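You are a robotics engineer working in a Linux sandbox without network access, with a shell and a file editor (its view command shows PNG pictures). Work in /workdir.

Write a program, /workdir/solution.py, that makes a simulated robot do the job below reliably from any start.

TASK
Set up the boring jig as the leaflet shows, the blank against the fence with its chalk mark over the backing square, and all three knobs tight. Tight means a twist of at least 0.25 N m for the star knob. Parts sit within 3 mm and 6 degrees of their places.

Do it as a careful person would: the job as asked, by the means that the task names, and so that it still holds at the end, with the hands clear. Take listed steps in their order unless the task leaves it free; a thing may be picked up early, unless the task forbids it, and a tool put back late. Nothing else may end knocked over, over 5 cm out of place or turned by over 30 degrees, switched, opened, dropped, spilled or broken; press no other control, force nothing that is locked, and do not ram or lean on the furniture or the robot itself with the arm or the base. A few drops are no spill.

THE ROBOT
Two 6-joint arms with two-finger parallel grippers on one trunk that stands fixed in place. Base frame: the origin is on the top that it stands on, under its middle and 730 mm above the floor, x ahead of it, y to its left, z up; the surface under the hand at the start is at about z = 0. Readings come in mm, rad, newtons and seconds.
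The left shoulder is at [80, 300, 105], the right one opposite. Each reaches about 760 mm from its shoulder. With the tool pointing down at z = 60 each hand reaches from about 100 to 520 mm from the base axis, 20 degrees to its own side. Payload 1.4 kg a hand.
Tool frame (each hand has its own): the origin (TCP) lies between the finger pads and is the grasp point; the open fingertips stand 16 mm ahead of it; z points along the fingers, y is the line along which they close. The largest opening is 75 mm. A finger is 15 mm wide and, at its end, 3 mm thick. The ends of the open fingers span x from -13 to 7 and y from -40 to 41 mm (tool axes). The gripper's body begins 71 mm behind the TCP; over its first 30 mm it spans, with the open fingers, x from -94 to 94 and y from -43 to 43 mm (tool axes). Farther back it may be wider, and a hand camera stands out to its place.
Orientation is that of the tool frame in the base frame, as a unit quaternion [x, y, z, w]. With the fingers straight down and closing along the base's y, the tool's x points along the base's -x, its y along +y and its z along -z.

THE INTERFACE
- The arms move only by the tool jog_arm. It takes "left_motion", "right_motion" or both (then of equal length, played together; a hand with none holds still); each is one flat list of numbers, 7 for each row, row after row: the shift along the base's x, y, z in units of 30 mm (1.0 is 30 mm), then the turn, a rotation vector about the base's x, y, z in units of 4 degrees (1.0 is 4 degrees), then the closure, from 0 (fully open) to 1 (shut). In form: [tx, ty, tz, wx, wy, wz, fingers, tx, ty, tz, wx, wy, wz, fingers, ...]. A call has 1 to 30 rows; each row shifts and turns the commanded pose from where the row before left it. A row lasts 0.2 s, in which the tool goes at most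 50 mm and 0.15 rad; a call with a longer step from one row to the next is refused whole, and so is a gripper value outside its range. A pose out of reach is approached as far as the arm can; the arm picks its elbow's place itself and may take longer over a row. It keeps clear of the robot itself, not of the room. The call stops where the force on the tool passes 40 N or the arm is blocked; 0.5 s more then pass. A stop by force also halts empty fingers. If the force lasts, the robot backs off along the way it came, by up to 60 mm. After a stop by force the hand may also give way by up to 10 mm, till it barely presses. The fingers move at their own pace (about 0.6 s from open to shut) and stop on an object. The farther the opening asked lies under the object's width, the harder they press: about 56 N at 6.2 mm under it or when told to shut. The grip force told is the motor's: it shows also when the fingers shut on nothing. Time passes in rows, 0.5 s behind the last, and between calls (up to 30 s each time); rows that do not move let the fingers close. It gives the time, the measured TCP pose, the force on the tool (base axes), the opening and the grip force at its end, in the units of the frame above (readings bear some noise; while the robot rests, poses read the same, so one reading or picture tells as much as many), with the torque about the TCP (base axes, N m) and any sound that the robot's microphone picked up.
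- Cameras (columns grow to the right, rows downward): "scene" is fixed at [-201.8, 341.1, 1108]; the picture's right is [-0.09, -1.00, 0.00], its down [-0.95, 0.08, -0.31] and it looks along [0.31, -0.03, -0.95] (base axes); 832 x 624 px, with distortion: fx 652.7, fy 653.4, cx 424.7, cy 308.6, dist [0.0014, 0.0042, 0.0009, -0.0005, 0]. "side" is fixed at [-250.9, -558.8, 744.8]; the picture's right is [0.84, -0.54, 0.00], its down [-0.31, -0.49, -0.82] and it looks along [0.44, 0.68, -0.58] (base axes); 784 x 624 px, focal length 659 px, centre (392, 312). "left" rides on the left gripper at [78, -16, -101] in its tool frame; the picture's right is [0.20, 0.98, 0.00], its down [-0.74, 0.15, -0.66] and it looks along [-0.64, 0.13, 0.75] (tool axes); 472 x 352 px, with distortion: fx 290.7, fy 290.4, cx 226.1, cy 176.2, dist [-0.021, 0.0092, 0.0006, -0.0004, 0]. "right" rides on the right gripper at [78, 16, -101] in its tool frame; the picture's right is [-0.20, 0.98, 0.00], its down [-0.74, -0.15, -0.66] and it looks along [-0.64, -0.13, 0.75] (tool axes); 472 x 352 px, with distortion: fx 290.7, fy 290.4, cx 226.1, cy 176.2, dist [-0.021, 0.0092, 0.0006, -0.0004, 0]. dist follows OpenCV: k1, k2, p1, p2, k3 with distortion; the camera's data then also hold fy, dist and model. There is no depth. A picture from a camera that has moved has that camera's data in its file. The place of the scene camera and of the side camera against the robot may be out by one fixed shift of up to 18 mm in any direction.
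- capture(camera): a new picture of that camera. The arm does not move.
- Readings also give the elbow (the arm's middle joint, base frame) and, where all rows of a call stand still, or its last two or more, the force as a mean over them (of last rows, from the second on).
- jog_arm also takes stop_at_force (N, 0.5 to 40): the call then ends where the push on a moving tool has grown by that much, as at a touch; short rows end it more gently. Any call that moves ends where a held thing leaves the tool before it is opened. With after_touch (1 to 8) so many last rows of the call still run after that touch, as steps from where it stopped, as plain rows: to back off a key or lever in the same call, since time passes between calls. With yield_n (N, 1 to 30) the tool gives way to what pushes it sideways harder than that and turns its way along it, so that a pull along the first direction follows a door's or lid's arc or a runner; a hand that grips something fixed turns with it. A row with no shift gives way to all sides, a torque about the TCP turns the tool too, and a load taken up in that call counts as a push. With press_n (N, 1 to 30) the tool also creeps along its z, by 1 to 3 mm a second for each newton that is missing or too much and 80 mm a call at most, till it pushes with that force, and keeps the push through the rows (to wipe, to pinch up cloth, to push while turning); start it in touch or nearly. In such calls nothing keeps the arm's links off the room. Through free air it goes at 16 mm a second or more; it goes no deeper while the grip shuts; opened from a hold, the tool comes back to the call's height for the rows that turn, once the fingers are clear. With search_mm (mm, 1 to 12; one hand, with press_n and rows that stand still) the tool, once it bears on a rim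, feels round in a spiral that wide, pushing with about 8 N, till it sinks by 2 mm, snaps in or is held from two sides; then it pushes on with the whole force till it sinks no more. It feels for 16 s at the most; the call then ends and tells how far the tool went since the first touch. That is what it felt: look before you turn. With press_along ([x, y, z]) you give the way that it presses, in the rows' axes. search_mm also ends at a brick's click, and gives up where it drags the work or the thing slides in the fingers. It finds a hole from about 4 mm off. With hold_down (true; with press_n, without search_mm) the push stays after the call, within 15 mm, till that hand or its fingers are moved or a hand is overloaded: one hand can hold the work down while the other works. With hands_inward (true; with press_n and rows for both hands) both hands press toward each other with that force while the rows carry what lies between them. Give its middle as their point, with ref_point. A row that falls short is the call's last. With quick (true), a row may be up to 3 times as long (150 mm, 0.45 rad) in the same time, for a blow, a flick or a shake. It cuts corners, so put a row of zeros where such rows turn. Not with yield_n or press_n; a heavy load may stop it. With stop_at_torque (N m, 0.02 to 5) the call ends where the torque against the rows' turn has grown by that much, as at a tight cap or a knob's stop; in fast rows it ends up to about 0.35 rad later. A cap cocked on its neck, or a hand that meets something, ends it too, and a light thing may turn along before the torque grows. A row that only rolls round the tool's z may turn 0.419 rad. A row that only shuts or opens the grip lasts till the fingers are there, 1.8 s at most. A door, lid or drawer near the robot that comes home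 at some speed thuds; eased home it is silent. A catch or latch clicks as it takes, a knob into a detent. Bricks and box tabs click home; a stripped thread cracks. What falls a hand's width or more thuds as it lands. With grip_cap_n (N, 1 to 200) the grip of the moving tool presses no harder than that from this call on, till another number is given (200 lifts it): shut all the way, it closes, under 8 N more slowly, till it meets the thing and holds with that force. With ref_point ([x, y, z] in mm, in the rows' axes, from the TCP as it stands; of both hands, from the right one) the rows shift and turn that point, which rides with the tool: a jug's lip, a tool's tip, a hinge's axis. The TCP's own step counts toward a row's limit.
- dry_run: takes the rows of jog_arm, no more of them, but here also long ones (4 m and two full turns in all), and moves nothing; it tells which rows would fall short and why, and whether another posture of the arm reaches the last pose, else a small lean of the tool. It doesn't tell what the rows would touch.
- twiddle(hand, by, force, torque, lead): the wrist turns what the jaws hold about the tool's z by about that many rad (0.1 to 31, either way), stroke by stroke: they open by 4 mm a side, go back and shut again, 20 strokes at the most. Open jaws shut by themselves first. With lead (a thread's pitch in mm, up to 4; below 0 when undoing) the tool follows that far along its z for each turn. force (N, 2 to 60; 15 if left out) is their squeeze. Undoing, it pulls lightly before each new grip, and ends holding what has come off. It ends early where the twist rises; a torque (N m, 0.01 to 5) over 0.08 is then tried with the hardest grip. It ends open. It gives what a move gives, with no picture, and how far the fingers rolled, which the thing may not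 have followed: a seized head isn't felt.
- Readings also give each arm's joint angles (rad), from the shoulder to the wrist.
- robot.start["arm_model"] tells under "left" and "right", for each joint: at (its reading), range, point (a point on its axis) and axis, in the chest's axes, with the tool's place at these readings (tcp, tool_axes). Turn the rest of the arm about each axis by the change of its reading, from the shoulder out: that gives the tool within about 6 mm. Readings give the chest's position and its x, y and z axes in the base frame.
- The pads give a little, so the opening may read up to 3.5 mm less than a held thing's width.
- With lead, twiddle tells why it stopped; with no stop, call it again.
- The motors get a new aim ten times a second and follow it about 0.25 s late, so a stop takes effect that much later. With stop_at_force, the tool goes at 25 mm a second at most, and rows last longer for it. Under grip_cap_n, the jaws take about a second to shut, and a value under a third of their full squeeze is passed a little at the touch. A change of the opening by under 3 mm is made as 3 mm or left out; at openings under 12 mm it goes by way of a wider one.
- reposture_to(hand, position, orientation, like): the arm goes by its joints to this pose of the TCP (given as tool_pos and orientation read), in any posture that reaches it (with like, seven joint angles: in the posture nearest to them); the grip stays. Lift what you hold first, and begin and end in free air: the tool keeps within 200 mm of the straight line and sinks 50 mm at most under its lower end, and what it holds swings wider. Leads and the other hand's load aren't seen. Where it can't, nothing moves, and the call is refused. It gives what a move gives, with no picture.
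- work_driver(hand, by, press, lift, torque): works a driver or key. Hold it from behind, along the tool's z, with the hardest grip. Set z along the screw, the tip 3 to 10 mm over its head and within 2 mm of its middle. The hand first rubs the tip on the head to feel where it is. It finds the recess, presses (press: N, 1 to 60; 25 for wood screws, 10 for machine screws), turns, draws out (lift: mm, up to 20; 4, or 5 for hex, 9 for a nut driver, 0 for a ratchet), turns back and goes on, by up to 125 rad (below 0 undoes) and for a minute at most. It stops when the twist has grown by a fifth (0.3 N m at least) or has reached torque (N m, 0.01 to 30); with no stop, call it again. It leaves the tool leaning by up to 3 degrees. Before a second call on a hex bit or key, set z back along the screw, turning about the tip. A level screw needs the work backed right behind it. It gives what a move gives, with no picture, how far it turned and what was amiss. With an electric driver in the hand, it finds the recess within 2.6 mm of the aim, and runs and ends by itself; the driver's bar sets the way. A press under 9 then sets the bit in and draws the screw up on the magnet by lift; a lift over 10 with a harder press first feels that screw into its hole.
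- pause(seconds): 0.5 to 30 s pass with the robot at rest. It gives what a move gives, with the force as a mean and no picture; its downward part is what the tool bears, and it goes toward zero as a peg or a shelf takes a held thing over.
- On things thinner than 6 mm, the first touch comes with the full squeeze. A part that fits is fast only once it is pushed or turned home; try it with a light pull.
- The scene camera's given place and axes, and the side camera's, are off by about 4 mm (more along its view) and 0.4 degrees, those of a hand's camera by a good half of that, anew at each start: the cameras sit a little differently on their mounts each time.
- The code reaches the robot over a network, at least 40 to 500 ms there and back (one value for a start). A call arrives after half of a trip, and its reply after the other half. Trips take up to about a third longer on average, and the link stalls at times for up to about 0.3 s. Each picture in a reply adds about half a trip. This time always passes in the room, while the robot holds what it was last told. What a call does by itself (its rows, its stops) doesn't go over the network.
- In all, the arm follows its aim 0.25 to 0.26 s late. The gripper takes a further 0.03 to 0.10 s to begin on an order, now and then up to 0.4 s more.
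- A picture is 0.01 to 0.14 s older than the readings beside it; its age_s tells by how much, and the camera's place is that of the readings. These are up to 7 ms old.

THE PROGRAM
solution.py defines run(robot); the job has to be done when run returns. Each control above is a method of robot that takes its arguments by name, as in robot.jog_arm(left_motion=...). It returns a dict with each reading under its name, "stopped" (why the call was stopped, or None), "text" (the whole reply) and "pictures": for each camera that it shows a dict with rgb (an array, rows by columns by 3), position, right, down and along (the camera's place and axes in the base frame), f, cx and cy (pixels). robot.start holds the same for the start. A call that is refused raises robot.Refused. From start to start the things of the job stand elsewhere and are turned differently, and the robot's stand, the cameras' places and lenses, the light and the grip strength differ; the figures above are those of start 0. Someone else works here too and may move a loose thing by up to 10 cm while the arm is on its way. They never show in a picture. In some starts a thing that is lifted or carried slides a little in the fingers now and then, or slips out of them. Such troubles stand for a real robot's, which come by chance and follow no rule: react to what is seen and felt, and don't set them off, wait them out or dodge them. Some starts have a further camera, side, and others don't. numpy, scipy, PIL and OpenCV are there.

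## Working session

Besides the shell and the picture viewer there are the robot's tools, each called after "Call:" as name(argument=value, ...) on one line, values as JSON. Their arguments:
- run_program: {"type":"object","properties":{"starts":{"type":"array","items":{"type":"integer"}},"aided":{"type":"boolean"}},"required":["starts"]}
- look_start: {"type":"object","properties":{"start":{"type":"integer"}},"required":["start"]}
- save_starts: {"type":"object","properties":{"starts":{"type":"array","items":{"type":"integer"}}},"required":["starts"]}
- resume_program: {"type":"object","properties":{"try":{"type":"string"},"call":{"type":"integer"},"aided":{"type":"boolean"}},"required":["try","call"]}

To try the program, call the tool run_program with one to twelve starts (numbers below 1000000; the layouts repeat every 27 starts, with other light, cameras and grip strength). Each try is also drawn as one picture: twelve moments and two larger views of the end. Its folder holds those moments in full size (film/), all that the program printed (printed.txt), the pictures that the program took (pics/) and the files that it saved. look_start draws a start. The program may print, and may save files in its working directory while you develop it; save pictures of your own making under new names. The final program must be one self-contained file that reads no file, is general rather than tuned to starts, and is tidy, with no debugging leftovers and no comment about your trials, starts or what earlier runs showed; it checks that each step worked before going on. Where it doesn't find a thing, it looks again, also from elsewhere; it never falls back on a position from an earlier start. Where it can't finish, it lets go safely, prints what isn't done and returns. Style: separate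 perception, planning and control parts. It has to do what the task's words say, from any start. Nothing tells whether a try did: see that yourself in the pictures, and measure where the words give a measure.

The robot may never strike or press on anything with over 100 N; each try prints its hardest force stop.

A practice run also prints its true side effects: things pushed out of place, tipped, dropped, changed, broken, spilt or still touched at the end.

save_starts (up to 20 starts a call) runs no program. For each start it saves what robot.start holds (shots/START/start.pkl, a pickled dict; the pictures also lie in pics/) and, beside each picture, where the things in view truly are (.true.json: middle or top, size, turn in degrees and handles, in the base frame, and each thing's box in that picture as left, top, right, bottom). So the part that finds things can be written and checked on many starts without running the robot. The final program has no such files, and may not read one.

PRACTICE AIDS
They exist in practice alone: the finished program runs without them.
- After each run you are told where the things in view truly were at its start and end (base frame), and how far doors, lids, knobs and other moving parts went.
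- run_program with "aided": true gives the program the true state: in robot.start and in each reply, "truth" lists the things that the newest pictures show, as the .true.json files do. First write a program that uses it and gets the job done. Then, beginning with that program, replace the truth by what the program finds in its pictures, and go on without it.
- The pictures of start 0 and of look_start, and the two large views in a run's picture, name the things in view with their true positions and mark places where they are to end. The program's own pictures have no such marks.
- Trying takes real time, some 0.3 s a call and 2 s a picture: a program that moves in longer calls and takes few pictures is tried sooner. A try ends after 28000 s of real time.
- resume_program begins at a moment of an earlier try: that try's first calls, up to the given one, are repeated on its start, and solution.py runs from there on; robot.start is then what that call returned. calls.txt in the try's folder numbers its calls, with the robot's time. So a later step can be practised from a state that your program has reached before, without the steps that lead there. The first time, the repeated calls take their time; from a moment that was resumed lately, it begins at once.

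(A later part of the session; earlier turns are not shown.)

```bash
cd /workdir && cat src/7_eyes.py src/9_arm.py
```

```text
# ======================================================================================
# Perception: keeping the world up to date
# ======================================================================================

STOCK = {BOARD: 1, FENCE: 1, BLANK: 1, HOLDER: 1, BAR: 1, SQUARE: 1, HEEL: 1, KNOB: 3, PIN: 2, WASHER: 2}
LYING_FLAT = belief((.15, .15, 30), (30, 30, 1.5))
FACING_ROBOT = (-110 * DEG, -70 * DEG)


def yaw_of(T):
    return np.arctan2(T[1, 0], T[0, 0])


def levelled(T, z):
    return pose(rot_z(yaw_of(T)), (*T[:2, 3], z))


def detect(view, kind, centre, radius, count, others=(), floor=0., rest=0, yaws=None, prior=LYING_FLAT):
    """Sightings of a kind in one of its rests within a radius of a place, the best first."""
    found = []
    rest = kind.rests[rest]
    for score, T in best_matches(view, kind, resting_poses(kind, rest, centre, floor, yaws), radius, count, others):
        if score > 0.25:
            near = (yaw_of(T) - 0.12, yaw_of(T) + 0.12) if kind.shape.radius > 40 and kind is not BLANK else yaws
            poses = resting_poses(kind, rest, T[:3, 3], floor, near)
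            T = best_matches(view, kind, poses, 4 * search_cell(kind) + 6, 1, others)[0][1]
            found.append(confirm(view, kind, T, prior, others))
    return sorted(found, key=lambda sighting: -sighting.merit)


class Eyes:
    """Takes pictures and keeps the world in step with them."""

    def __init__(self, robot, arms, world):
        self.robot, self.arms, self.world = robot, arms, world
        self.fixed_cameras = [name for name in ("scene", "side") if name in robot.start["pictures"]]
        self.corrections = {}
        self.bench_colours = {}

    def picture(self, camera):
        return self.robot.capture(camera=camera)["pictures"][camera]

    def balance(self, camera, view):
        big = [solid for thing in self.world.things if thing.kind.shape.radius > 45 for solid in thing.solids()[:1]]
        colour = bench_colour(view, big + self.world.walls)
        if colour is not None:
            self.bench_colours[camera] = colour
        view.bench_colour = self.bench_colours.get(camera, log_colour(view.tone).mean((0, 1)))

    def hide_arm(self, view, arm):
        frames, margin = arm.model.frames(arm.joints), 4 if arm.model.calibrated else 12
        view.hide_balls(arm_balls(frames, arm.sign), margin)
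        view.hide_solids([solid.moved(frames[6]) for solid in finger_solids(arm.opening) + [PALM]], margin + 4)

    def fixed_view(self, camera, picture=None):
        picture = picture or self.picture(camera)
        view = View(picture, self.corrections.get(camera, np.eye(4)) @ camera_pose(picture))
        for arm in self.arms:
            self.hide_arm(view, arm)
        view.hide_solids(STAND, 8)
        self.balance(camera, view)
        return view

    def shot(self, arm):
        picture = self.picture(arm.side)
        return Shot(picture, arm.joints, arm.opening, inverse(arm.read_pose) @ camera_pose(picture))

    def hand_view(self, arm, shot=None):
        shot = shot or self.shot(arm)
        tool = arm.model.tool(shot.joints)
        view = View(shot.picture, tool @ arm.model.mount)
        view.hide_solids([solid.moved(tool) for solid in finger_solids(shot.opening) + [PALM]], 0.7)
        view.hide_solids(STAND, 0)
        self.balance(arm.side, view)
        return view

    def register(self, camera, view, seen):
        """Corrects a fixed camera's pose so that the base seen in it falls on the known base."""
        correction = self.world.base.T @ inverse(seen)
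        self.corrections[camera] = correction @ self.corrections.get(camera, np.eye(4))
        view.T = correction @ view.T

    def base_in(self, view, near=None):
        """The base as a fixed camera sees it, or None."""
        centre, radius = ((280, 150), (180, 600)) if near is None else (near[:3, 3], 45)
        found = detect(view, BASE, centre, radius, 5 if near is None else 1, self.world.fitted(), yaws=FACING_ROBOT,
                       prior=belief((.05, .05, 30), (30, 30, 10)))
        return found[0].T if found and found[0].merit > 0.6 and found[0].support > 0.45 else None

    def find_leaflet(self, views):
        base, others = self.world.base.T, self.world.base.solids()[:1]
        found = [sighting for view in views
                 for sighting in detect(view, LEAFLET, base[:3, 3] + (310, 0, 0), (80, 170), 4, others, LEAFLET_FOOT,
                                        1, FACING_ROBOT, belief((.05, .05, 30), (30, 30, 1)))]
        best = max(found, key=lambda sighting: sighting.support * min(1, 0.5 + sighting.share), default=None)
        if best:
            log('leaflet', best.support, best.share, show(best.T))  #DEV
            self.world.things = [thing for thing in self.world.things if thing.kind is not LEAFLET]
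            self.world.things.append(Thing(LEAFLET, best.T))

    def note(self, kind, sighting):
        """Enters a sighting as a new loose thing, or as news of one that was known there."""
        inner = np.ptp(kind.shape.corners[:, :2], axis=0).min()
        for thing in list(self.world.things):
            if thing.kind is kind and distance(thing.T, sighting.T) < 0.9 * inner:
                if thing.seat is None and sighting.merit > thing.merit:
                    thing.T, thing.merit = sighting.T, sighting.merit
                return
        self.world.things.append(Thing(kind, sighting.T, sighting.merit))
        for spare in sorted(self.world.loose(kind), key=lambda thing: -thing.merit)[self.wanted(kind):]:
            self.world.forget(spare)

    def wanted(self, kind):
        return STOCK[kind] - sum(thing.kind is kind and thing.seat is not None for thing in self.world.things)

    def missing(self):
        return [kind for kind in STOCK if len(self.world.loose(kind)) < self.wanted(kind)]

    def scan(self, view, centre=None, radius=(310, 480), thorough=False):
        """Looks all over a picture for the things that are missing; if thorough, in every rest and on every top."""
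        world = self.world
        centre = world.base.T[:3, 3] + (0, 30, 0) if centre is None else centre
        for kind in self.missing():
            others = world.fitted() + [solid for thing in world.things for solid in thing.solids()
                                       if thing.kind is LEAFLET or (thing.kind in (BOARD, BLANK) and kind is HOLDER)]
            boards = [board.T[:3, 3] for board in world.loose(BOARD)]
            places = [(centre, radius, 0.)] if thorough or kind is not WASHER else []
            places += [(at, 85, COLLAR_TOP) for at in boards if kind is WASHER]
            places += [(at, 85, BOARD_TOP) for at in boards if kind is KNOB or (thorough and kind.shape.radius < 70)]
            places += [(world.base.T[:3, 3], (90, 150), BASE_HEIGHT)] if thorough and kind not in (BOARD, HOLDER) else []
            for rest, (at, reach, floor) in itertools.product(range(len(kind.rests) if thorough else 1), places):
                hiding = others + (world.base.solids() if floor != BASE_HEIGHT else [])
                for sighting in detect(view, kind, at, reach, STOCK[kind] + 2, hiding, floor, rest):
                    top = world.floors(sighting.T[:3, 3])[0] if kind is not BOARD else 0
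                    if sighting.merit > (0.6 if thorough else 0.45) and -3 < floor - top < 12:
                        self.note(kind, sighting)

    def track_base(self, view, loosely=False, hidden_by=()):
        """Fits the base in a hand camera's picture, starting from where it was last."""
        world = self.world
        others = world.solids(world.base) + list(hidden_by)
        level = levelled(world.base.T, BASE_HEIGHT)
        prior = belief((.25, .25, 2), (4, 4, .8))
        fit = fit_shape([view], BASE.shape, level, prior, others, (7, 5, 3, 2, 2))
        if fit.support < 0.5 or loosely:
            for sighting in detect(view, BASE, level[:3, 3], 110 if loosely else 30, 2, others,
                                   yaws=(yaw_of(level) - 0.3, yaw_of(level) + 0.3)):
                again = fit_shape([view], BASE.shape, sighting.T, prior, others, (7, 5, 3, 2, 2),
                                  levelled(sighting.T, BASE_HEIGHT))
                fit = max(fit, again, key=lambda f: f.support * min(1, f.count / 150))
        good = fit.support > 0.4 and fit.count > 60
        log('  base', good, fit.support, fit.count, np.r_[(fit.T - world.base.T)[:3, 3], np.degrees(turn_of(fit.T[:3, :3] @ rot_z(np.pi / 2)))])  #DEV
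        if good:
            world.set_base(fit.T)
        return good

    def first_base_fit(self, view, rough):
        """Fits the base in the picture of a hand whose pose is still in doubt."""
        base, others = self.world.base.T, self.world.fitted()
        prior = belief((4, 4, 10), (40, 40, 20))
        doubts = [(0, 0, 0)]
        if rough:
            doubts = itertools.product((0, -4 * DEG, 4 * DEG), (0, -4 * DEG, 4 * DEG), (0, -14, 14))
        fits, camera = [], view.T
        for roll, pitch, height in doubts:
            view.T = nudged(camera, np.array([roll, pitch, 0, 0, 0, height]))
            poses = resting_poses(BASE, BASE.rests[0], base[:3, 3], yaws=(yaw_of(base) - 0.1, yaw_of(base) + 0.1))
            T = best_matches(view, BASE, poses, 60 if rough else 24)[0][1]
            moved = [solid.moved(T @ inverse(base)) for solid in others]
            fit = fit_shape([view], BASE.shape, T, prior, moved, (12, 9, 6, 4, 3, 2, 2))
            fits.append((view.T, fit))
            if fit.support > 0.62 and fit.count > 200:
                break
        return max(fits, key=lambda pair: pair[1].support * min(1, pair[1].count / 200))

    def calibrate(self, arm, shots):
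        """Fits an arm's model to its pictures of the base; tells whether enough of them showed it."""
        world = self.world
        first = not any(other.model.calibrated for other in self.arms)
        start = levelled(world.base.T, BASE_HEIGHT)
        freedom = np.array([8, 8, 0.5 * DEG]) if first else np.array([0.3, 0.3, 0.05 * DEG])
        arm.model.mount = camera_mount(shots)
        sightings = {}
        for again in (False, True):
            for i, shot in enumerate(shots):
                if i not in sightings:
                    used, fit = self.first_base_fit(self.hand_view(arm, shot), len(sightings) < 2 and not again)
                    log('  calibration view', i, fit.support, fit.count, show(fit.T))  #DEV
                    if fit.support > 0.5 and fit.count > 100:
                        sightings[i] = (shot.joints, used, fit)
                        world.set_base(arm.model.calibrate(list(sightings.values()), start, freedom))
        keep('calibration_' + arm.side, [(q, used, fit.T, fit.information) for q, used, fit in sightings.values()], arm.model.mount, world.base.T)  #DEV
        correction = world.base.T @ inverse(start)
        for thing in world.things:
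            if thing is not world.base and thing.seat is None:
                thing.T = correction @ thing.T
        self.corrections = {camera: correction @ T for camera, T in self.corrections.items()}
        arm.model.calibrated = len(sightings) >= 4
        return arm.model.calibrated

    def examine(self, view, thing, radius):
        """The best sighting of a loose thing near where it is thought to be, in any of its rests, or None."""
        kind, at = thing.kind, thing.T[:3, 3]
        others = [solid for other in self.world.things for solid in other.solids()
                  if other.kind is LEAFLET or (other.seat is not None and other.kind is not SQUARE)]
        found = []
        for rest in range(len(kind.rests)):
            floors = self.world.floors(at, radius)
            if kind is WASHER:
                floors = [COLLAR_TOP] + floors
            for floor in floors:
                below = [] if floor > BOARD_TOP + 10 else self.world.base.solids()[:1]
                prior = belief((12, 12, 30), (30, 30, 2)) if kind is KNOB else LYING_FLAT
                found += detect(view, kind, at, radius, 1 if radius < 40 else 2, others + below, floor, rest, prior=prior)
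            found.sort(key=lambda sighting: -sighting.merit)
            if found and found[0].merit > 0.85 and found[0].support > 0.6:
                break
        log('  examine', kind.name, [(round(s.merit, 2), round(s.support, 2), round(s.contrast, 2)) for s in found[:3]], show(found[0].T) - show(thing.T) if found else '')  #DEV
        return found[0] if found and found[0].merit > 0.4 and found[0].support > 0.42 else None

    def in_hand(self, view, arm, kind, held):
        """The pose in the tool frame of a thing that was last held at that pose, with the fit's support."""
        tool = arm.tool
        prior = belief((.5, 6, .5), (4, .4, 2), tool[:3, :3])
        expected = tool @ held
        fit = fit_shape([view], kind.shape, expected, prior, reaches=(7, 5, 3, 2, 2))
        if fit.support < 0.55:
            for dx, dz, tilt in itertools.product((0, -6, 6), (0, -4, 4), (0, -10 * DEG, 10 * DEG)):
                start = tool @ nudged(held, np.array([0, tilt, 0, dx, 0, dz]))
                fit = max(fit, fit_shape([view], kind.shape, start, prior, reaches=(8, 5, 3, 2, 2)),
                          key=lambda f: f.support)
        log('  in hand', fit.support, fit.count, show(pose(inverse(tool)[:3, :3] @ fit.T[:3, :3] @ held[:3, :3].T, (inverse(tool) @ fit.T - held)[:3, 3])))  #DEV
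        return inverse(tool) @ fit.T, fit.support

    def refine(self, view, thing, prior):
        """Fits a thing close to where it is thought to be."""
        others = [solid for other in self.world.things if other is not thing and other.kind is not BASE
                  for solid in other.solids()]
        if thing.seat is not None and thing.kind in (SQUARE, PIN, HEEL):
            others.append(self.world.base.solids()[0].moved(pose(at=-UP * 0.5)))
        fit = fit_shape([view], thing.kind.shape, thing.T, prior, others, (7, 5, 3, 2, 2))
        log('  refine', thing.kind.name, fit.support, fit.count, np.r_[difference(fit.T, thing.T)[3:], np.degrees(difference(fit.T, thing.T)[:3])])  #DEV
        return fit
# ======================================================================================
# Control: one arm
# ======================================================================================

class Trouble(Exception):
    """A step did not work out; it may be tried again."""


class Arm:
    """Moves one arm by true tool poses and keeps its latest readings."""
    SHAKE = np.array([.6, .5, -.5, .5, .5, .5]) * DEG

    def __init__(self, robot, side):
        self.robot, self.side, self.sign = robot, side, SIDES[side]
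        self.model = ArmModel(self.sign)
        self.slack, self.swing = 0., robot.start[side + "_joint angles"][0]
        self.read(robot.start)
        self.aim = self.read_pose
        self.trim = np.zeros(6)
        self.asked_opening = FULL_OPENING
        self.load, self.held = None, None

    def read(self, reply):
        """Takes in a reply; the tool's position refines the joint angles, which come coarsely rounded."""
        q = np.delete(reply[self.side + "_joint angles"], 2)
        slopes = position_slopes(q, self.sign)
        miss = reply[self.side + "_tool_pos"] - link_frames(q, self.sign)[6][:3, 3]
        q = q + slopes.T @ np.linalg.solve(slopes @ slopes.T + 1e4 * np.eye(3), miss)
        self.read_pose = link_frames(q, self.sign)[6]
        play = self.model.SWING_PLAY
        self.slack, self.swing = np.clip(self.slack - (q[0] - self.swing), -play, play), q[0]
        self.joints = q + np.r_[self.slack, np.zeros(5)]
        self.opening = reply[self.side + "_opening"]
        self.force = np.array(reply[self.side + "_contact_force"])
        self.torque = np.array(reply[self.side + "_torque"])
        self.reply = reply  #DEV

    @property
    def tool(self):
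        return self.model.tool(self.joints)

    @property
    def aim_joints(self):
        q = solve_joints(self.aim, self.sign)
        return self.joints if q is None else q

    def joints_for(self, T):
        q = self.model.joints_for(T)
        if q is None:
            raise Trouble("a pose is out of reach")
        return q

    def rows(self, path, opening):
        """The motion argument that leads from the present aim through joint poses, and the aim that it ends at."""
        rows, aim = [], self.aim
        for q in path:
            T = link_frames(q, self.sign)[6]
            step, aim = difference(T, aim), T
            rows += [*step[3:] / 30, *step[:3] / (4 * DEG), 1 - opening / FULL_OPENING]
        return {self.side + "_motion": [float(value) for value in rows]}, aim

    def may_reach(self, above, q, opening):
        """Asks the robot whether its guard lets the arm come down to a pose."""
        over = np.r_[above[0], 0, 1.6, 1.45, np.pi / 2, above[5]]
        path = np.vstack([np.linspace(self.aim_joints, over, 5)[1:], np.linspace(over, above, 4)[1:],
                          np.linspace(above, q + (q - above) * 0.1, 3)[1:]])
        answer = self.robot.dry_run(**self.rows(path, opening)[0])
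        log('    dry run', answer["text"][:90])  #DEV
        return f" {len(path)} (" not in answer["text"]

    def play(self, path, **options):
        """Sends the arm through joint poses, one to a row; tells whether it ran to the end."""
        for first in range(0, len(path), 30):
            motion, self.aim = self.rows(path[first:first + 30], self.asked_opening)
            reply = self.robot.jog_arm(**motion, **options)
            self.read(reply)
            if reply["stopped"] or distance(self.aim, self.read_pose) > 25:
                log('   stopped:', reply["stopped"], distance(self.aim, self.read_pose), self.force)  #DEV
                self.aim = self.read_pose
                return False
        return True

    def arrive(self, path):
        """Plays a path and ends it with a fading shake, so that friction and play leave the joints at their aims."""
        done = self.play(path[:-1] + [path[-1] + self.SHAKE * (-1) ** k * (1 - k / 6) for k in range(7)])
        self.slack, self.joints = 0., np.r_[self.swing, self.joints[1:]]
        return done

    def travel(self, waypoints):
        """Moves through joint waypoints in free air."""
        path, start = [], self.aim_joints
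        for q in waypoints:
            q = q + self.trim
            probes = [link_frames(start + (q - start) * k / 8, self.sign)[6] for k in range(9)]
            steps = np.array([difference(b, a) for a, b in zip(probes, probes[1:])])
            longest = max(np.linalg.norm(steps[:, 3:], axis=1).max() / 34,
                          np.linalg.norm(steps[:, :3], axis=1).max() / 0.115)
            path += list(np.linspace(start, q, int(8 * longest) + 2)[1:])
            start = q
        if not self.arrive(path):
            raise Trouble("the arm was stopped on its way")
        log('    travel', len(path), (self.aim - self.read_pose)[:3, 3])  #DEV
        if distance(self.aim, self.read_pose) > 10:
            self.aim = self.read_pose

    def line(self, T, pace):
        """The joint aims along a straight line from where the tool is to T."""
        start = self.tool
        step = difference(T, start)
        count = int(max(np.linalg.norm(step[3:]) / pace, np.linalg.norm(step[:3]) / 0.1)) + 1
        return [self.joints_for(nudged(start, step * k / count)) + self.trim for k in range(1, count + 1)]

    def glide(self, T, pace=10., **options):
        """Moves the tool along a straight line; tells whether it ran to the end."""
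        return self.play(self.line(T, pace), **options)

    def ease(self, T, pace=10.):
        return self.arrive(self.line(T, pace))

    def settle(self, T, tolerance=0.5, tries=3):
        """Brings the tool to T in free air and learns what the aims must be trimmed by."""
        goal = self.joints_for(T)
        for _ in range(tries):
            self.ease(T)
            miss = (T - self.tool)[:3, 3]
            log('    settle', miss, np.degrees(self.trim))  #DEV
            self.trim = self.trim + np.clip(0.7 * (goal - self.joints), -0.4 * DEG, 0.4 * DEG)
            if np.linalg.norm(miss * (1, 1, 0.5)) < tolerance:
                break

    def grip(self, opening, **options):
        if opening != self.asked_opening:
            self.asked_opening = float(np.clip(opening, 0, FULL_OPENING))
            self.play([self.aim_joints], **options)
```

```bash
cd /workdir && cat src/8_planning.py
```

```text
# ======================================================================================
# Planning
# ======================================================================================

@dataclass
class Step:
    """One part to fit: its seat on the base, how far it sinks from its first touch, and what the fingers must clear."""
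    kind: Kind
    seat: np.ndarray
    sink: float
    where: str = ""
    ground: list = field(default_factory=lambda: BASE.shape.solids)

    @property
    def name(self):
        return f"{self.where} {self.kind.name}".strip()


BLANK_SEAT = pose(at=(5, 10.4, 11))


def leaflet_steps():
    """The parts in the leaflet's order; the blank is first put down a finger's width short of the fence."""
    def pair(kind, places, z, sink):
        return [Step(kind, pose(at=(*place, z)), sink, where) for place, where in zip(places, ("left", "right"))]

    return [Step(SQUARE, pose(at=(*POCKET, -6)), 12, ground=FINGER_NOTCHES + BASE.shape.solids[1:]),
            Step(FENCE, pose(at=(0, FENCE_STUDS[0][1], 15)), 45),
            *pair(WASHER, FENCE_STUDS, 31.5, 15), *pair(KNOB, FENCE_STUDS, 45, 12), *pair(PIN, INNER_HOLES, 4, 14),
            Step(HEEL, pose(at=(*HEEL_POCKET, 9)), 4), Step(BLANK, shifted(BLANK_SEAT, (0, -12, 0)), 22),
            Step(BAR, pose(rot_z(np.pi / 2), (*CLAMP_STUD, 29)), 21),
            Step(KNOB, pose(at=(*CLAMP_STUD, 48)), 7, "clamp")]


def alike_poses(kind, T):
    """The poses in which a thing looks as it does at T."""
    count = kind.folds or 24
    flips = [np.eye(3)] if kind in (KNOB, PIN, BLANK) else [np.eye(3), rot_x(np.pi)]
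    return [T @ pose(rot_z(2 * np.pi * k / count) @ flip) for flip in flips for k in range(count)]


def nearest_alike(kind, T, other):
    """Of the poses that look like T, the one that is turned the least against another."""
    T = max(alike_poses(kind, T), key=lambda option: np.trace(option[:3, :3].T @ other[:3, :3]))
    return T if kind.folds else pose(aligning(other[:3, 2], T[:3, 2]) @ other[:3, :3], T[:3, 3])


def tidied(kind, T):
    """The same placement, named so that the thing's z points up and a round thing's y lies level."""
    if kind not in (KNOB, PIN, BLANK) and T[2, 2] < -0.5:
        T = T @ pose(rot_x(np.pi))
    if not kind.folds:
        T = T @ pose(rot_z(np.arctan2(T[2, 1], T[2, 0]) if abs(T[2, 2]) < 0.95 else -yaw_of(T)))
    return T


@dataclass(eq=False)
class Grasp:
    """The tool's pose in a thing's frame, the width it closes on and how much it is disliked."""
    T: np.ndarray
    width: float
    pitch: float
    cost: float


def make_grasps(widths, tips, pitches=(0, 12, -12, 24, -24, 35, -35, 45, -43), liked=0, shifts=(0,)):
    """Grasps from above: widths by yaw, the fingertips' heights in the thing, and leans toward the camera."""
    pinch, corners = np.array([-1, 0, 10.]), np.array([(7, 0, 16.4), (-5.6, 0, 16.4)])
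    grasps = []
    for (yaw, width), (rank, tip), pitch, shift in itertools.product(widths.items(), enumerate(tips), pitches, shifts):
        R = rot_z(yaw * DEG) @ TOOL_DOWN @ rot_y(-pitch * DEG)
        height = tip - ((corners - pinch) @ R[2]).min()
        at = rot_z(yaw * DEG) @ (shift, 0, height) - R @ pinch
        grasps.append(Grasp(pose(R, at), width, pitch, abs(pitch - liked) / 20 + rank + abs(shift - shifts[0]) / 20))
    return grasps


def all_round(width, step=15):
    return dict.fromkeys(range(0, 360, step), width)


GRASPS = {
    SQUARE: make_grasps(all_round(50, 90), (-3,), shifts=(-2, 15, -15)),
    FENCE: make_grasps(all_round(40, 180), (-8,), (0, 8, 16, 24, -12), liked=16, shifts=(8, 25, -15)),
    WASHER: make_grasps(all_round(24), (-3.5, -0.5)),
    KNOB: make_grasps({yaw: 38 if yaw % 60 == 0 else 42 for yaw in range(0, 360, 30)}, (0.5, 4)),
    PIN: make_grasps(all_round(20), (0, 4)),
    HEEL: make_grasps({0: 24, 90: 36, 180: 24, 270: 36}, (-4,)),
    BLANK: make_grasps(all_round(46, 180), (-4,), shifts=(0, 15, -15)),
    BAR: make_grasps(all_round(28, 180), (-4,)),
}


@dataclass
class Plan:
    """How one arm takes a thing to a pose in the base's frame."""
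    arm: object
    grasp: Grasp
    opening: float
    seat: np.ndarray
    cost: float
    step: Step


def pick_rise(thing, tool):
    """How far above its grasp the hand waits and looks."""
    top = apply(thing.T, thing.kind.shape.corners)[:, 2].max()
    return max(top + 14 - apply(tool, (0, 0, 16.4))[2], 26)


def ball_gap(a, b):
    return (np.linalg.norm(a[:, None, :3] - b[:, :3], axis=2) - a[:, 3:] - b[:, 3]).min()


class Planner:
    """Chooses grasps, viewpoints and free paths."""

    def __init__(self, arms, world):
        self.arms, self.world = arms, world
        self.random = np.random.default_rng(0)

    def obstacles(self, *left_out):
        return self.world.solids(*left_out) + self.world.walls + STAND

    def clearance(self, arm, q, opening, solids, load=None, floor=0., other_arm=True):
        """The room left round an arm at the given joints; load is a set of points in the tool frame."""
        frames = arm.model.frames(q)
        spheres = arm_balls(frames, arm.sign)
        upper = len(LINK_BALLS[arm.sign][1])
        hand = [finger_points(opening)] + ([] if load is None else [load])
        hand = np.vstack([np.c_[points, np.zeros(len(points))] for points in hand]
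                         + [np.c_[PALM_POINTS, np.full(len(PALM_POINTS), 5)]])
        hand[:, :3] = apply(frames[6], hand[:, :3])
        body = np.vstack([hand, spheres[upper:] + (0, 0, 0, 4)])
        points, radii = body[:, :3], body[:, 3]
        room = min((points[:, 2] - radii).min() - floor, 40)
        low, high = (points - radii[:, None]).min(0), (points + radii[:, None]).max(0)
        for solid in solids:
            if max((solid.low - high).max(), (low - solid.high).max()) < room:
                room = min(room, (solid.gap(points) - radii).min())
        ends = np.vstack([hand[::7], spheres[-len(LINK_BALLS[arm.sign][6]):]])
        room = min(room, ball_gap(ends, spheres[:upper]))
        return min(room, self.apart(arm, q) - 10) if other_arm else room

    def apart(self, arm, q):
        """The gap between an arm at the given joints and the other arm."""
        other = self.other(arm)
        return ball_gap(self.arm_spheres(arm, q), self.arm_spheres(other, other.joints))

    def other(self, arm):
        return self.arms[1 - self.arms.index(arm)]

    @staticmethod
    def arm_spheres(arm, q):
        frames = arm.model.frames(q)
        hand = np.vstack([balls((-45, 0, -80), (-25, 0, -60), 80), balls((0, 0, -10), (0, 0, -10), 50)])
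        return np.vstack([arm_balls(frames, arm.sign), np.c_[apply(frames[6], hand[:, :3]), hand[:, 3]]])

    # ---- paths

    def lifted(self, arm, q, height, load):
        """Joints that bring the lowest point of the hand and its load up to a height, leaning out if need be."""
        tool = arm.model.tool(q)
        points = np.vstack([finger_points(FULL_OPENING)[::5]] + ([] if load is None else [load]))
        if apply(tool, points)[:, 2].min() >= height:
            return q
        across = np.cross(unit(np.r_[tool[:2, 3] - shoulder(arm.sign)[:2], 0]), UP)
        for lean, back in ((0, 0), (6, 0), (12, 0), (20, 0), (20, 30), (30, 60)):
            T = nudged(tool, np.r_[across * lean * DEG, back * np.cross(across, UP)])
            result = arm.model.joints_for(shifted(T, UP * (height - apply(T, points)[:, 2].min())))
            if result is not None:
                return result
        return None

    def route(self, arm, goal, opening, load=None, left_out=(), other_arm=True):
        """Joint waypoints of a free path from where the arm is to the goal, as low as may be, or None."""
        solids = self.obstacles(*left_out) + GUARDED
        margin = 12 if arm.model.calibrated else 30

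        def room(q):
            return self.clearance(arm, q, opening, solids, load, other_arm=other_arm)

        def free(path):
            for a, b in zip(path, path[1:]):
                count = int(np.abs((b - a) * (500, 450, 330, 240, 170, 130)).sum() / 18) + 1
                need = min(margin, room(a) - 1.5, room(b) - 1.5)
                if any(room(a + (b - a) * k / count) < need for k in range(1, count)):
                    return False
            return all(room(q) > min(margin, room(path[0]), room(path[-1])) - 1.5 for q in path[1:-1])

        start = arm.joints
        if distance(arm.tool, arm.model.tool(goal)) < 50 and free([start, goal]):
            return [goal]
        ends = []
        for height in (50, 72, 100, 125, 160)[0 if arm.model.calibrated else 2:]:
            a, b = self.lifted(arm, start, height, load), self.lifted(arm, goal, height, load)
            if a is not None and b is not None and free([start, a]) and free([b, goal]):
                ends.append((a, b))
                if free([a, b]):
                    return [a, b, goal]
        for attempt in range(120 if ends else 0):
            a, b = ends[-1 - attempt % min(len(ends), 2)]
            via = np.array([0, 0.05, 1.35, 1.45, np.pi / 2, 0]) + self.random.normal(size=6) * min(attempt / 60, 0.4)
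            shares = self.random.random(2) if attempt else (0.5, 0.5)
            via[[0, 5]] += (a + (b - a) * shares[0])[0], (a + (b - a) * shares[1])[5]
            via = np.clip(via, JOINT_LOW + 0.05, JOINT_HIGH - 0.05)
            first, last = np.r_[a[0], via[1:]], np.r_[b[0], via[1:]]
            for path in ([a, via, b], [a, first, last, b]):
                if min(room(q) for q in path[1:-1]) > margin and free(path):
                    return path + [goal]
        return None

    def parking(self, arm):
        """Joint poses in which an arm is drawn in and out of the way, the best first."""
        poses = [np.array([-swing * DEG, lift, elbow, 1.5, np.pi / 2, 0])
                 for swing in (50, 30, 10, -15, -40) for lift, elbow in ((-0.15, 1.6), (-0.5, 1.9))]
        solids = self.obstacles()
        return [q for q in poses if self.clearance(arm, q, FULL_OPENING, solids, other_arm=False) > 35]

    # ---- viewpoints

    def viewpoints(self, arm, point, ranges=(200, 250, 160), leans=(0, 18, -18, 35, -35), margin=15, left_out=()):
        """(cost, joints) from which the hand's camera has a point in plain view above the fingers."""
        mount = arm.model.mount
        sight = mount[:3, :3] @ unit(np.array([0, -0.3, 1]))
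        solids, blockers = self.obstacles() + GUARDED, self.world.solids(*left_out) + STAND
        out = unit(np.r_[point[:2] - shoulder(arm.sign)[:2], 0])
        options = []
        for yaw, lean, length in itertools.product(np.arange(0, 360, 30) * DEG, leans, ranges):
            R = turn(np.cross(out, UP) * lean * DEG) @ rot_z(yaw) @ TOOL_DOWN
            T = pose(R, point - R @ (mount[:3, 3] + length * sight))
            q = arm.model.joints_for(T)
            if q is not None and joint_room(q) > 0.03 and T[2, 3] > 55:
                slant = angle_between(R @ sight, -UP)
                options.append((abs(slant - 25 * DEG) * 2 + abs(length - ranges[0]) / 60 + abs(q[5]) * 0.25
                                + 0.15 * np.abs(q - arm.joints).sum(), q))
        for cost, q in sorted(options, key=lambda option: option[0]):
            eye = apply(arm.model.tool(q), mount[:3, 3])
            if (not any(solid.hides(eye, point[None], 1)[0] for solid in blockers)
                    and self.clearance(arm, q, FULL_OPENING, solids, other_arm=False) > margin):
                yield cost, q

    def calibration_poses(self, arm, count=9):
        """Joint poses that show the base and differ from each other as much as they can."""
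        base = self.world.base
        options = [option for spot in ((-70, 0), (0, -10), (70, 0))
                   for option in self.viewpoints(arm, apply(base.T, (*spot, 0)), (220, 280), (0, 15, -15, 30, 45), 36,
                                                 self.world.things) if option[0] < 3.4 and option[1][1] > -0.7]
        if not options:
            return []
        poses = np.array([q for _, q in sorted(options, key=lambda option: option[0])])
        scaled, chosen = poses * (2, 1.5, 1.5, 1.2, 2.5, 0.7), [0]
        while len(chosen) < min(count, len(poses)):
            chosen.append(np.linalg.norm(scaled[:, None] - scaled[chosen], axis=2).min(1).argmax())
        order = chosen[:1]
        while len(order) < len(chosen):
            order.append(min(set(chosen) - set(order), key=lambda i: np.abs(poses[i] - poses[order[-1]]).sum()))
        return list(poses[order])

    # ---- grasps

    def stance(self, arm, tool, rise):
        """The joints at a pose and above it, and a cost for being near their limits; None if out of reach."""
        low = arm.model.joints_for(tool)
        high = None if low is None else arm.model.joints_for(shifted(tool, UP * rise))
        if high is None:
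            return None
        room = min(joint_room(low), joint_room(high))
        return None if room < 0.03 else (low, high, 4 * max(0.2 - room, 0) + 1.5 * max(0.7 - low[2], 0))

    def turning_range(self, arm, tool, solids, opening):
        """The widest span of turns about the upright through the tool that the arm can make, as (from, to)."""
        def possible(angle):
            T = nudged(tool, np.r_[UP * angle, 0, 0, 0])
            stance = self.stance(arm, T, 14)
            return stance is not None and self.clearance(arm, stance[0], opening, solids, other_arm=False) > 3

        def limit(sign):
            steps = itertools.takewhile(possible, sign * np.arange(1, 24) * 10 * DEG)
            return ([0.] + list(steps))[-1]

        return limit(-1), limit(1)

    def transfer(self, thing, steps, suits=lambda plan: True):
        """The best plan to take a thing to the seat of one of the steps with a single grasp, or None."""
        base, kind = self.world.base, thing.kind
        near = self.obstacles()
        far = self.obstacles(thing, base) + [solid.moved(base.T) for solid in steps[0].ground]
        slab = base.solids()[0]
        seats = [(step, seat) for step in steps for seat in alike_poses(kind, step.seat)]
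        targets = base.T @ np.array([seat for _, seat in seats])
        options, stances = [], {}
        for arm, grasp in itertools.product(self.arms, GRASPS[kind]):
            tool = thing.T @ grasp.T
            pick = self.stance(arm, tool, pick_rise(thing, tool)) if tool[2, 2] < -0.6 else None
            for (step, seat), goal in zip(seats, targets @ grasp.T) if pick else ():
                key = (arm.sign, (np.round(goal[:3], 2) + 0).tobytes())
                if key not in stances:
                    stances[key] = self.stance(arm, goal, step.sink + 8) if goal[2, 2] < -0.6 else None
                    if stances[key]:
                        blind = max(slab.gap(np.r_[apply(goal, (-60, 0, 20))[:2], 20]) + 20, 0) / 50
                        stances[key] += (blind + 2 * (1 + goal[2, 2]) + (0 if arm.model.calibrated else 3),)
                if stances[key]:
                    low, _, cramp, awkward = stances[key]
                    cost = grasp.cost + pick[2] + cramp + awkward + 2 * (1 + tool[2, 2]) + 0.1 * abs(pick[0][5] - low[5])
                    options.append((cost, arm, grasp, pick, key, step, seat))
        best, rooms = None, {}
        for cost, arm, grasp, pick, key, step, seat in sorted(options, key=lambda option: option[0]):
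            if best and cost > best.cost:
                break
            if (arm, grasp) not in rooms:
                rooms[arm, grasp] = self.pick_room(arm, grasp, pick, near)
            room, opening = rooms[arm, grasp]
            if room < 0.8:
                continue
            if key not in rooms:
                rooms[key] = min(self.clearance(arm, q, grasp.width + 5, far, other_arm=False) for q in stances[key][:2])
            if rooms[key] < 0.8:
                continue
            plan = Plan(arm, grasp, opening, seat, cost + max(6 - room, 0) / 2 + max(4 - rooms[key], 0) / 2, step)
            if (best is None or plan.cost < best.cost) and suits(plan):
                best = plan
        return best

    def next_move(self, thing, step):
        """The plan that seats a thing, or else one that lays it where a better grasp can follow; None if neither."""
        direct = self.transfer(thing, [step])
        if direct and direct.cost < 7:
            return direct
        onward, start = {}, thing.T

        def leads_on(plan):
            if id(plan.step) not in onward:
                thing.T = self.world.base.T @ plan.step.seat
                onward[id(plan.step)] = self.transfer(thing, [step])
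                thing.T = start
            return onward[id(plan.step)] is not None and (not direct or onward[id(plan.step)].cost < direct.cost - 2)

        stops = self.stopovers(thing)
        return (self.transfer(thing, stops, leads_on) if stops else None) or direct

    def pick_room(self, arm, grasp, stance, solids):
        """The room round the fingers at a grasp, with the opening that leaves the most."""
        low, high = stance[:2]
        room, opening = max((min(self.clearance(arm, q, opening, solids, floor=-3, other_arm=False) for q in (low, high)),
                             opening) for opening in (grasp.width + 15, grasp.width + 9))
        if room > 0:
            guard = self.clearance(arm, low, opening, GUARDED + MAST, floor=-100, other_arm=False)
            if guard < -12 or (guard < 20 and not arm.may_reach(high, low, opening)):
                return 0, opening
        return room, opening

    def stopovers(self, thing):
        """Steps that put a thing down upright on the free front of the base, between two grasps."""
        kind, base = thing.kind, self.world.base
        others = [solid for solid in self.world.solids(thing, base) + base.solids()[1:] if solid.high[2] > BASE_HEIGHT + 3]
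        seats = [pose(rot_z(yaw * DEG), (*spot, kind.rests[0][1]))
                 for spot in ((-85, -48), (103, -48)) for yaw in range(0, 360 // (kind.folds or 360), 30)]
        return [Step(kind, seat, 0) for seat in seats
                if all(solid.gap(apply(base.T @ seat, kind.points)).min() > 6 for solid in others)]
```

```bash
cd /workdir && cat src/A_skills.py src/B_job.py dev_tail.py build.py src/0_head.py
```

```text
# ======================================================================================
# Control: handling things
# ======================================================================================

class Hands:
    """The robot's skills: going, looking, taking and putting."""

    def __init__(self, robot):
        self.robot = robot
        self.world = World()
        self.arms = [Arm(robot, side) for side in SIDES]
        self.eyes = Eyes(robot, self.arms, self.world)
        self.planner = Planner(self.arms, self.world)
        for arm in self.arms:
            arm.model.mount = inverse(arm.read_pose) @ camera_pose(robot.start["pictures"][arm.side])

    # ---- going and looking

    def route(self, arm, goal):
        load = None if arm.load is None else apply(arm.held, arm.load.kind.points)
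        return self.planner.route(arm, goal, max(arm.opening, arm.asked_opening), load)

    def go(self, arm, goal):
        """Travels to a joint pose; the other arm makes way if it has to."""
        path = self.route(arm, goal) if self.planner.apart(arm, goal) > 40 else None
        if path is None:
            self.park(self.planner.other(arm))
            path = self.route(arm, goal)
        if path is None or self.planner.apart(arm, goal) < 15:
            raise Trouble("there is no free way for the arm")
        arm.travel(path)

    def park(self, arm, choice=0):
        poses = self.planner.parking(arm)
        for goal in poses[choice:] + poses[:choice]:
            if np.abs(goal - arm.joints).max() < 0.05:
                return
            path = self.route(arm, goal)
            if path:
                return arm.travel(path)

    def prepare(self, arm):
        """Calibrates an arm before its first work."""
        if arm.model.calibrated:
            return
        arm.grip(FULL_OPENING)
        shots = []
        for goal in self.planner.calibration_poses(arm):
            try:
                self.go(arm, goal)
                shots.append(self.eyes.shot(arm))
            except Trouble:
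                continue
        if not shots or not self.eyes.calibrate(arm, shots):
            raise Trouble(f"the {arm.side} hand's camera did not find the base")

    def look_at(self, point, subject=None, skip=0):
        """A hand camera's view of a point, from the best of its viewpoints after so many; None if there is none."""
        def effort(arm):
            return np.linalg.norm(point[:2] - shoulder(arm.sign)[:2]) + (0 if arm.model.calibrated else 300)

        for arm in sorted(self.arms, key=effort):
            if effort(arm) < 700 and next(self.planner.viewpoints(arm, point, left_out=[subject]), None):
                self.prepare(arm)
                arm.grip(FULL_OPENING)
                for _, goal in itertools.islice(self.planner.viewpoints(arm, point, left_out=[subject]), skip, skip + 4):
                    try:
                        self.go(arm, goal)
                        return self.eyes.hand_view(arm)
                    except Trouble:
                        continue
        return None

    def inspect(self, thing):
        """Looks closely at a loose thing and its neighbours."""
        view = self.look_at(thing.T[:3, 3], thing)
        if view:
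            self.study(view, thing)

    def study(self, view, thing):
        sighting = self.eyes.examine(view, thing, 18) or self.eyes.examine(view, thing, 110)
        snap(view, 'inspect', [(thing.kind.shape, sighting.T if sighting else thing.T)])  #DEV
        if sighting is None:
            self.world.forget(thing)
            raise Trouble(f"the {thing.kind.name} is not where it was")
        thing.T = tidied(thing.kind, sighting.T)
        for other in self.world.things:
            if (other is not thing and other.seat is None and other.kind in STOCK
                    and min(solid.gap(apply(thing.T, thing.kind.points)).min() for solid in other.solids()) < 45):
                sighting = self.eyes.examine(view, other, 14)
                if sighting and sighting.share > 0.3:
                    other.T = tidied(other.kind, sighting.T)

    # ---- taking

    def take(self, thing, plan):
        arm, kind, grasp = plan.arm, thing.kind, plan.grasp
        self.prepare(arm)
        tool = thing.T @ grasp.T
        rise = UP * pick_rise(thing, tool)
        self.go(arm, arm.joints_for(shifted(tool, rise)))
        view = self.eyes.hand_view(arm)
        fit = self.eyes.refine(view, thing, belief((2, 2, 10) if kind is KNOB else (.3, .3, 10), (5, 5, 1)))
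        snap(view, 'take', [(kind.shape, fit.T)])  #DEV
        if fit.support < 0.45:
            self.study(view, thing)
            raise Trouble(f"the {kind.name} is not under the hand")
        thing.T = nearest_alike(kind, fit.T, thing.T)
        tool = thing.T @ grasp.T
        arm.grip(plan.opening)
        arm.settle(shifted(tool, rise * 0.6), 1, 2)
        arm.ease(tool)
        log('    at grasp', (tool - arm.tool)[:3, 3], arm.force)  #DEV
        if distance(arm.tool, tool) > 4:
            arm.glide(shifted(tool, rise))
            raise Trouble(f"the fingers met something beside the {kind.name}")
        held = inverse(arm.tool) @ thing.T
        arm.grip(0)
        log('    gripped', arm.opening, grasp.width, arm.reply[arm.side + '_grip_force'])  #DEV
        if not -6 < arm.opening - grasp.width < 3:
            arm.grip(plan.opening)
            arm.glide(shifted(tool, rise))
            raise Trouble(f"the fingers did not close on the {kind.name}")
        self.world.forget(thing)
        arm.load, arm.held = thing, shifted(held, (0, inverse(grasp.T)[1, 3] - held[1, 3], 0))
        arm.glide(shifted(tool, rise))
        self.check_load(arm, grasp)

    def check_load(self, arm, grasp):
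        if arm.opening < grasp.width - 7:
            name, arm.load = arm.load.kind.name, None
            raise Trouble(f"the {name} slipped out of the fingers")

    # ---- putting

    def sight(self, arm, plan):
        """Looks at the held thing and the base together; gives the tool pose that seats the thing."""
        self.check_load(arm, plan.grasp)
        kind, view = arm.load.kind, self.eyes.hand_view(arm)
        held, support = self.eyes.in_hand(view, arm, kind, arm.held)
        if support > 0.4:
            arm.held = nearest_alike(kind, held, arm.held)
        arm.load.T = arm.tool @ arm.held
        found = self.eyes.track_base(view, hidden_by=arm.load.solids())
        snap(view, 'sight', [(kind.shape, arm.load.T), (BASE.shape, self.world.base.T)], self.world.fitted())  #DEV
        if not found or support < 0.4:
            raise Trouble(f"the {kind.name} and its place do not show clearly")
        return self.world.base.T @ plan.seat @ inverse(arm.held)

    def line_up(self, arm, plan):
        """Brings the held thing just above its place; gives the tool pose that seats it."""
        sink = plan.step.sink
        goal = self.sight(arm, plan)
        for _ in range(3):
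            arm.settle(shifted(goal, UP * (sink + 3)), 0.4, 2)
            goal = self.sight(arm, plan)
            miss = (arm.load.T - self.world.base.T @ plan.seat)[:3, 3]
            log('    lined up', miss - UP * sink, np.degrees(difference(arm.tool, goal)[:3]))  #DEV
            if np.linalg.norm(miss[:2]) < 1:
                break
        return goal

    def lower(self, arm, goal, sink):
        """Lowers the held thing to the goal; tells whether it got there."""
        entry = shifted(goal, UP * max(sink - 7, 0))
        arm.settle(shifted(goal, UP * (sink + 2)), 0.35, 2)
        arm.ease(shifted(entry, -UP * 1), 4)
        log('    entry', (arm.tool - entry)[:3, 3], arm.force)  #DEV
        if sink and (arm.tool - entry)[2, 3] > 2.5:
            arm.play([arm.aim_joints] * 3, press_n=8, search_mm=4, press_along=[0, 0, -1])
            log('    search', (arm.tool - entry)[:3, 3], arm.force, arm.reply['text'][:400])  #DEV
            arm.aim = arm.read_pose
            if (arm.tool - entry)[2, 3] > 2.5:
                return False
        if sink > 7:
            arm.ease(shifted(goal, -UP * 1), 6)
        log('    lowered', (arm.tool - goal)[:3, 3], arm.force)  #DEV
        return (arm.tool - goal)[2, 3] < 2.5

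    def let_go(self, arm, width, seat):
        """Opens a little and rises clear of the thing, which is then at the seat."""
        thing, arm.load = arm.load, None
        thing.T, thing.seat = self.world.base.T @ seat, seat
        self.world.things.append(thing)
        arm.grip(width + 6)
        arm.glide(shifted(arm.tool, UP * pick_rise(thing, arm.tool)))

    def put(self, plan):
        arm, step, thing = plan.arm, plan.step, plan.arm.load
        goal = self.world.base.T @ plan.seat @ inverse(arm.held)
        self.go(arm, arm.joints_for(shifted(goal, UP * (step.sink + 8))))
        for _ in range(3):
            goal = self.line_up(arm, plan)
            checkpoint(self, plan=plan, goal=goal)  #DEV
            if step.kind is KNOB and STOP_AT_KNOB: raise SystemExit  #DEV
            if self.lower(arm, goal, step.sink):
                return self.let_go(arm, plan.grasp.width, plan.seat)
            arm.ease(shifted(goal, UP * (step.sink + 4)))
        raise Trouble(f"the {thing.kind.name} does not go into its place")

    def misfit(self, arm, thing):
        """How far a fitted thing is seen to be off its seat, as a step; None if it does not show there."""
        arm.grip(FULL_OPENING)
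        view = self.eyes.hand_view(arm)
        self.eyes.track_base(view)
        fit = self.eyes.refine(view, thing, belief((3, 3, 10), (5, 5, 3)))
        snap(view, 'check', [(thing.kind.shape, fit.T)])  #DEV
        return difference(fit.T, thing.T) if fit.support > 0.4 else None
# ======================================================================================
# Control: the job
# ======================================================================================

class Job:
    """Works through the leaflet."""

    def __init__(self, robot):
        self.hands = Hands(robot)
        self.world, self.eyes, self.planner = self.hands.world, self.hands.eyes, self.hands.planner
        self.steps = leaflet_steps()
        self.done = 0

    def survey(self):
        """Finds the base, the leaflet and all parts, and calibrates the nearer arm."""
        eyes, world = self.eyes, self.world
        views = []
        for camera in eyes.fixed_cameras:
            view = eyes.fixed_view(camera, self.hands.robot.start["pictures"][camera])
            seen = eyes.base_in(view, world.base and world.base.T)
            if seen is not None:
                if world.base is None:
                    world.set_base(levelled(seen, BASE_HEIGHT))
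                eyes.register(camera, view, seen)
                views.append(view)
        eyes.find_leaflet(views)
        for view in views:
            eyes.scan(view)
        arm = min(self.hands.arms, key=lambda arm: np.linalg.norm(shoulder(arm.sign) - world.base.T[:3, 3] - (0, 60, 0)))
        self.hands.prepare(arm)
        self.search([kind for kind in STOCK if kind is not HOLDER])
        log('survey', [(t.kind.name[-5:], *t.T[:3, 3].astype(int).tolist(), round(float(t.merit), 2)) for t in world.things], [k.name for k in eyes.missing()])  #DEV

    def outlooks(self):
        """Views in which to seek, as (view, middle, radius): of the fixed cameras first, then of the hands."""
        base = self.world.base.T[:3, 3]
        for choice in (0, 6):
            for arm in self.hands.arms:
                if abs(shoulder(arm.sign)[1] - base[1]) < 520:
                    self.hands.park(arm, choice)
            for camera in self.eyes.corrections:
                yield self.eyes.fixed_view(camera), None, (310, 480)
        for x, y in ((-190, 0), (-190, -170), (-190, 170), (0, 260), (190, 260), (160, 0), (0, 0), (0, -280),
                     (160, -280), (-190, -340), (-190, 340), (0, 420)):
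            view = self.hands.look_at(base + (x, y, -BASE_HEIGHT))
            if view:
                yield view, base + (x, y, 0), 150

    def search(self, kinds):
        """Looks from one place after another until none of the kinds is missing."""
        def lacking():
            return [kind for kind in self.eyes.missing() if kind in kinds]

        for view, middle, radius in self.outlooks() if lacking() else ():
            self.eyes.scan(view, middle, radius)
            if lacking():
                self.eyes.scan(view, middle, radius, thorough=True)
            snap(view, 'search', [(t.kind.shape, t.T) for t in self.world.things])  #DEV
            log('  search', [kind.name for kind in lacking()])  #DEV
            if not lacking():
                return

    def fit(self, step):
        hands = self.hands
        if not self.world.loose(step.kind):
            self.search([step.kind])
        if not self.world.loose(step.kind):
            raise Trouble(f"no {step.kind.name} is to be seen")
        thing = max(self.world.loose(step.kind), key=lambda thing: thing.T[2, 2] + thing.merit / 10)
        for _ in range(3):
            hands.inspect(thing)
            plan = self.planner.next_move(thing, step)
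            if plan is None:
                raise Trouble(f"no grasp reaches the {step.kind.name}")
            log(' plan', plan.arm.side, plan.grasp.pitch, plan.cost, plan.opening, plan.step is step)  #DEV
            hands.take(thing, plan)
            hands.put(plan)
            if plan.step is step:
                return hands.misfit(plan.arm, thing)
            thing.seat = None

    def work(self):
        if self.world.base is None:
            self.survey()
        while self.done < len(self.steps):
            checkpoint(self.hands, done=self.done)  #DEV
            log('STEP', self.steps[self.done].name)  #DEV
            for attempt in range(4):
                try:
                    self.fit(self.steps[self.done])
                    break
                except Trouble as trouble:
                    log('TROUBLE', trouble)  #DEV
                    if attempt == 3 or any(arm.load for arm in self.hands.arms):
                        raise
            self.done += 1


def run(robot):
    Job(robot).work()
import pickle, io, time, base64, zlib, os
np.set_printoptions(linewidth=200, suppress=True, precision=2)
_LOG = []; _REC = []; STOP_AT_KNOB = False
def log(*a):
    if not _LOG: _LOG.append(open('log.txt', 'w'))
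    print('%d/%.0f' % (_REC[0].n, _REC[0].t) if _REC else '', *[round(float(x), 2) if isinstance(x, (float, np.floating)) else x for x in a], file=_LOG[0], flush=True)
def show(T): return np.r_[T[:3, 3], np.degrees(turn_of(T[:3, :3]))]
def keep(name, *data):
    if _REC: pickle.dump(data, open(name + '.pkl', 'wb'))
def overlay(view, things, zoom=1.5, others=()):
    im = cv2.resize(view.rgb[..., ::-1], None, fx=zoom, fy=zoom, interpolation=cv2.INTER_CUBIC)
    for c in cv2.findContours(view.hidden.astype(np.uint8), cv2.RETR_LIST, cv2.CHAIN_APPROX_SIMPLE)[0]:
        cv2.polylines(im, [(c * zoom).astype(np.int32)], True, (255, 128, 0), 1)
    for k, (shape, T) in enumerate(things):
        uv = visible_edges(view, shape, T, others)[1]
        for p in uv: cv2.circle(im, tuple(np.round(((p + .5) * zoom - .5) * 16).astype(int).tolist()), 10, ((0, 255, 0), (0, 0, 255))[k % 2], -1, cv2.LINE_AA, 4)
    return im
def snap(view, name, things, others=()):
    if _REC:
        cv2.imwrite('o_%04d_%s.jpg' % (_REC[0].n, name), overlay(view, things, 1.5, others))
        pickle.dump((view.T, view.focal, view.centre, view.lens, view.bench_colour, cv2.imencode('.png', view.rgb)[1], cv2.imencode('.png', view.hidden)[1], [T for _, T in things]), open('v_%04d_%s.pkl' % (_REC[0].n, name), 'wb'))
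class Rec:
    def __init__(s, robot, n=0): s._r = robot; s.n = n; s.t = 0; s.start = robot.start; s.Refused = robot.Refused; _REC[:] = [s]
    def __getattr__(s, k):
        f = getattr(s._r, k)
        def g(**a):
            r = f(**a); s.n += 1; s.t = r.get('time', s.t); return r
        return g
class _P(pickle.Pickler):
    def persistent_id(s, o):
        if isinstance(o, Rec): return 'robot'
        if isinstance(o, Kind): return 'kind ' + o.name
        if isinstance(o, type) and globals().get(o.__name__) is o and o.__module__ == Kind.__module__: return 'class ' + o.__name__
class _U(pickle.Unpickler):
    def persistent_load(s, i):
        if i == 'robot': return _REC[0] if _REC else None
        if i[:5] == 'class': return globals()[i[6:]]
        return next(k for k in list(globals().values()) if isinstance(k, Kind) and k.name == i[5:])
_DONE = [0]
def checkpoint(hands, **extra):
    if not _REC: return
    _DONE[0] = extra.setdefault('done', _DONE[0])
    for a in hands.arms: a.reply = {k: v for k, v in a.reply.items() if k != 'pictures'}
    with open('state_%04d.pkl' % _REC[0].n, 'wb') as f: _P(f).dump(dict(hands=hands, n=_REC[0].n, **extra))
def restore(robot, blob):
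    Rec(robot); d = _U(io.BytesIO(zlib.decompress(base64.b64decode(blob)))).load(); _REC[0].n = d['n']
    job = Job.__new__(Job); h = job.hands = d['hands']; job.world, job.eyes, job.planner = h.world, h.eyes, h.planner
    job.steps = leaflet_steps(); job.done = _DONE[0] = d['done']
    return job, d
_run = run
def run(robot):
    try:
        if 'STATE' in globals():
            job, d = restore(robot, STATE)
            return experiment(job, d) if 'experiment' in globals() else job.work()
        _run(Rec(robot))
    except SystemExit: log('exit')
    except Exception:
        import traceback; log(traceback.format_exc()); print(traceback.format_exc()[-300:])
import glob,sys,re,base64,zlib
final='final' in sys.argv
parts=[f for f in sorted(glob.glob('/workdir/src/*.py'))]
text='\n\n'.join(open(f).read().rstrip('\n')+'\n' for f in parts)
dev=text+'\n\n'+open('/workdir/dev_tail.py').read()
open('/workdir/sol.py','w').write(dev)
extra=[a for a in sys.argv[1:] if a.endswith('.py')]
if final: out=''.join(l for l in text.splitlines(True) if not l.rstrip().endswith('#DEV'))
else:
    out=dev+''.join('\n\n'+open(f).read() for f in extra)
    for a in sys.argv[1:]:
        if a.endswith('.pkl'): out+='\nSTATE=%r\n'%base64.b64encode(zlib.compress(open(a,'rb').read()))
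        elif '=' in a: out+='\n'+a+'\n'
compile(out,'solution.py','exec')
if 'offline' not in sys.argv: open('/workdir/solution.py','w').write(out)
print(len(out.splitlines()),'lines')
"""Sets up the boring jig as its leaflet shows.

Lengths are in mm and poses are 4 x 4 matrices in the robot's base frame. The file has five parts:
geometry, models (of the robot and of the things), perception, planning and control.
"""
import itertools
from dataclasses import dataclass, field

import cv2
import numpy as np
from scipy.optimize import least_squares
from scipy.spatial import ConvexHull
from scipy.spatial.transform import Rotation
```

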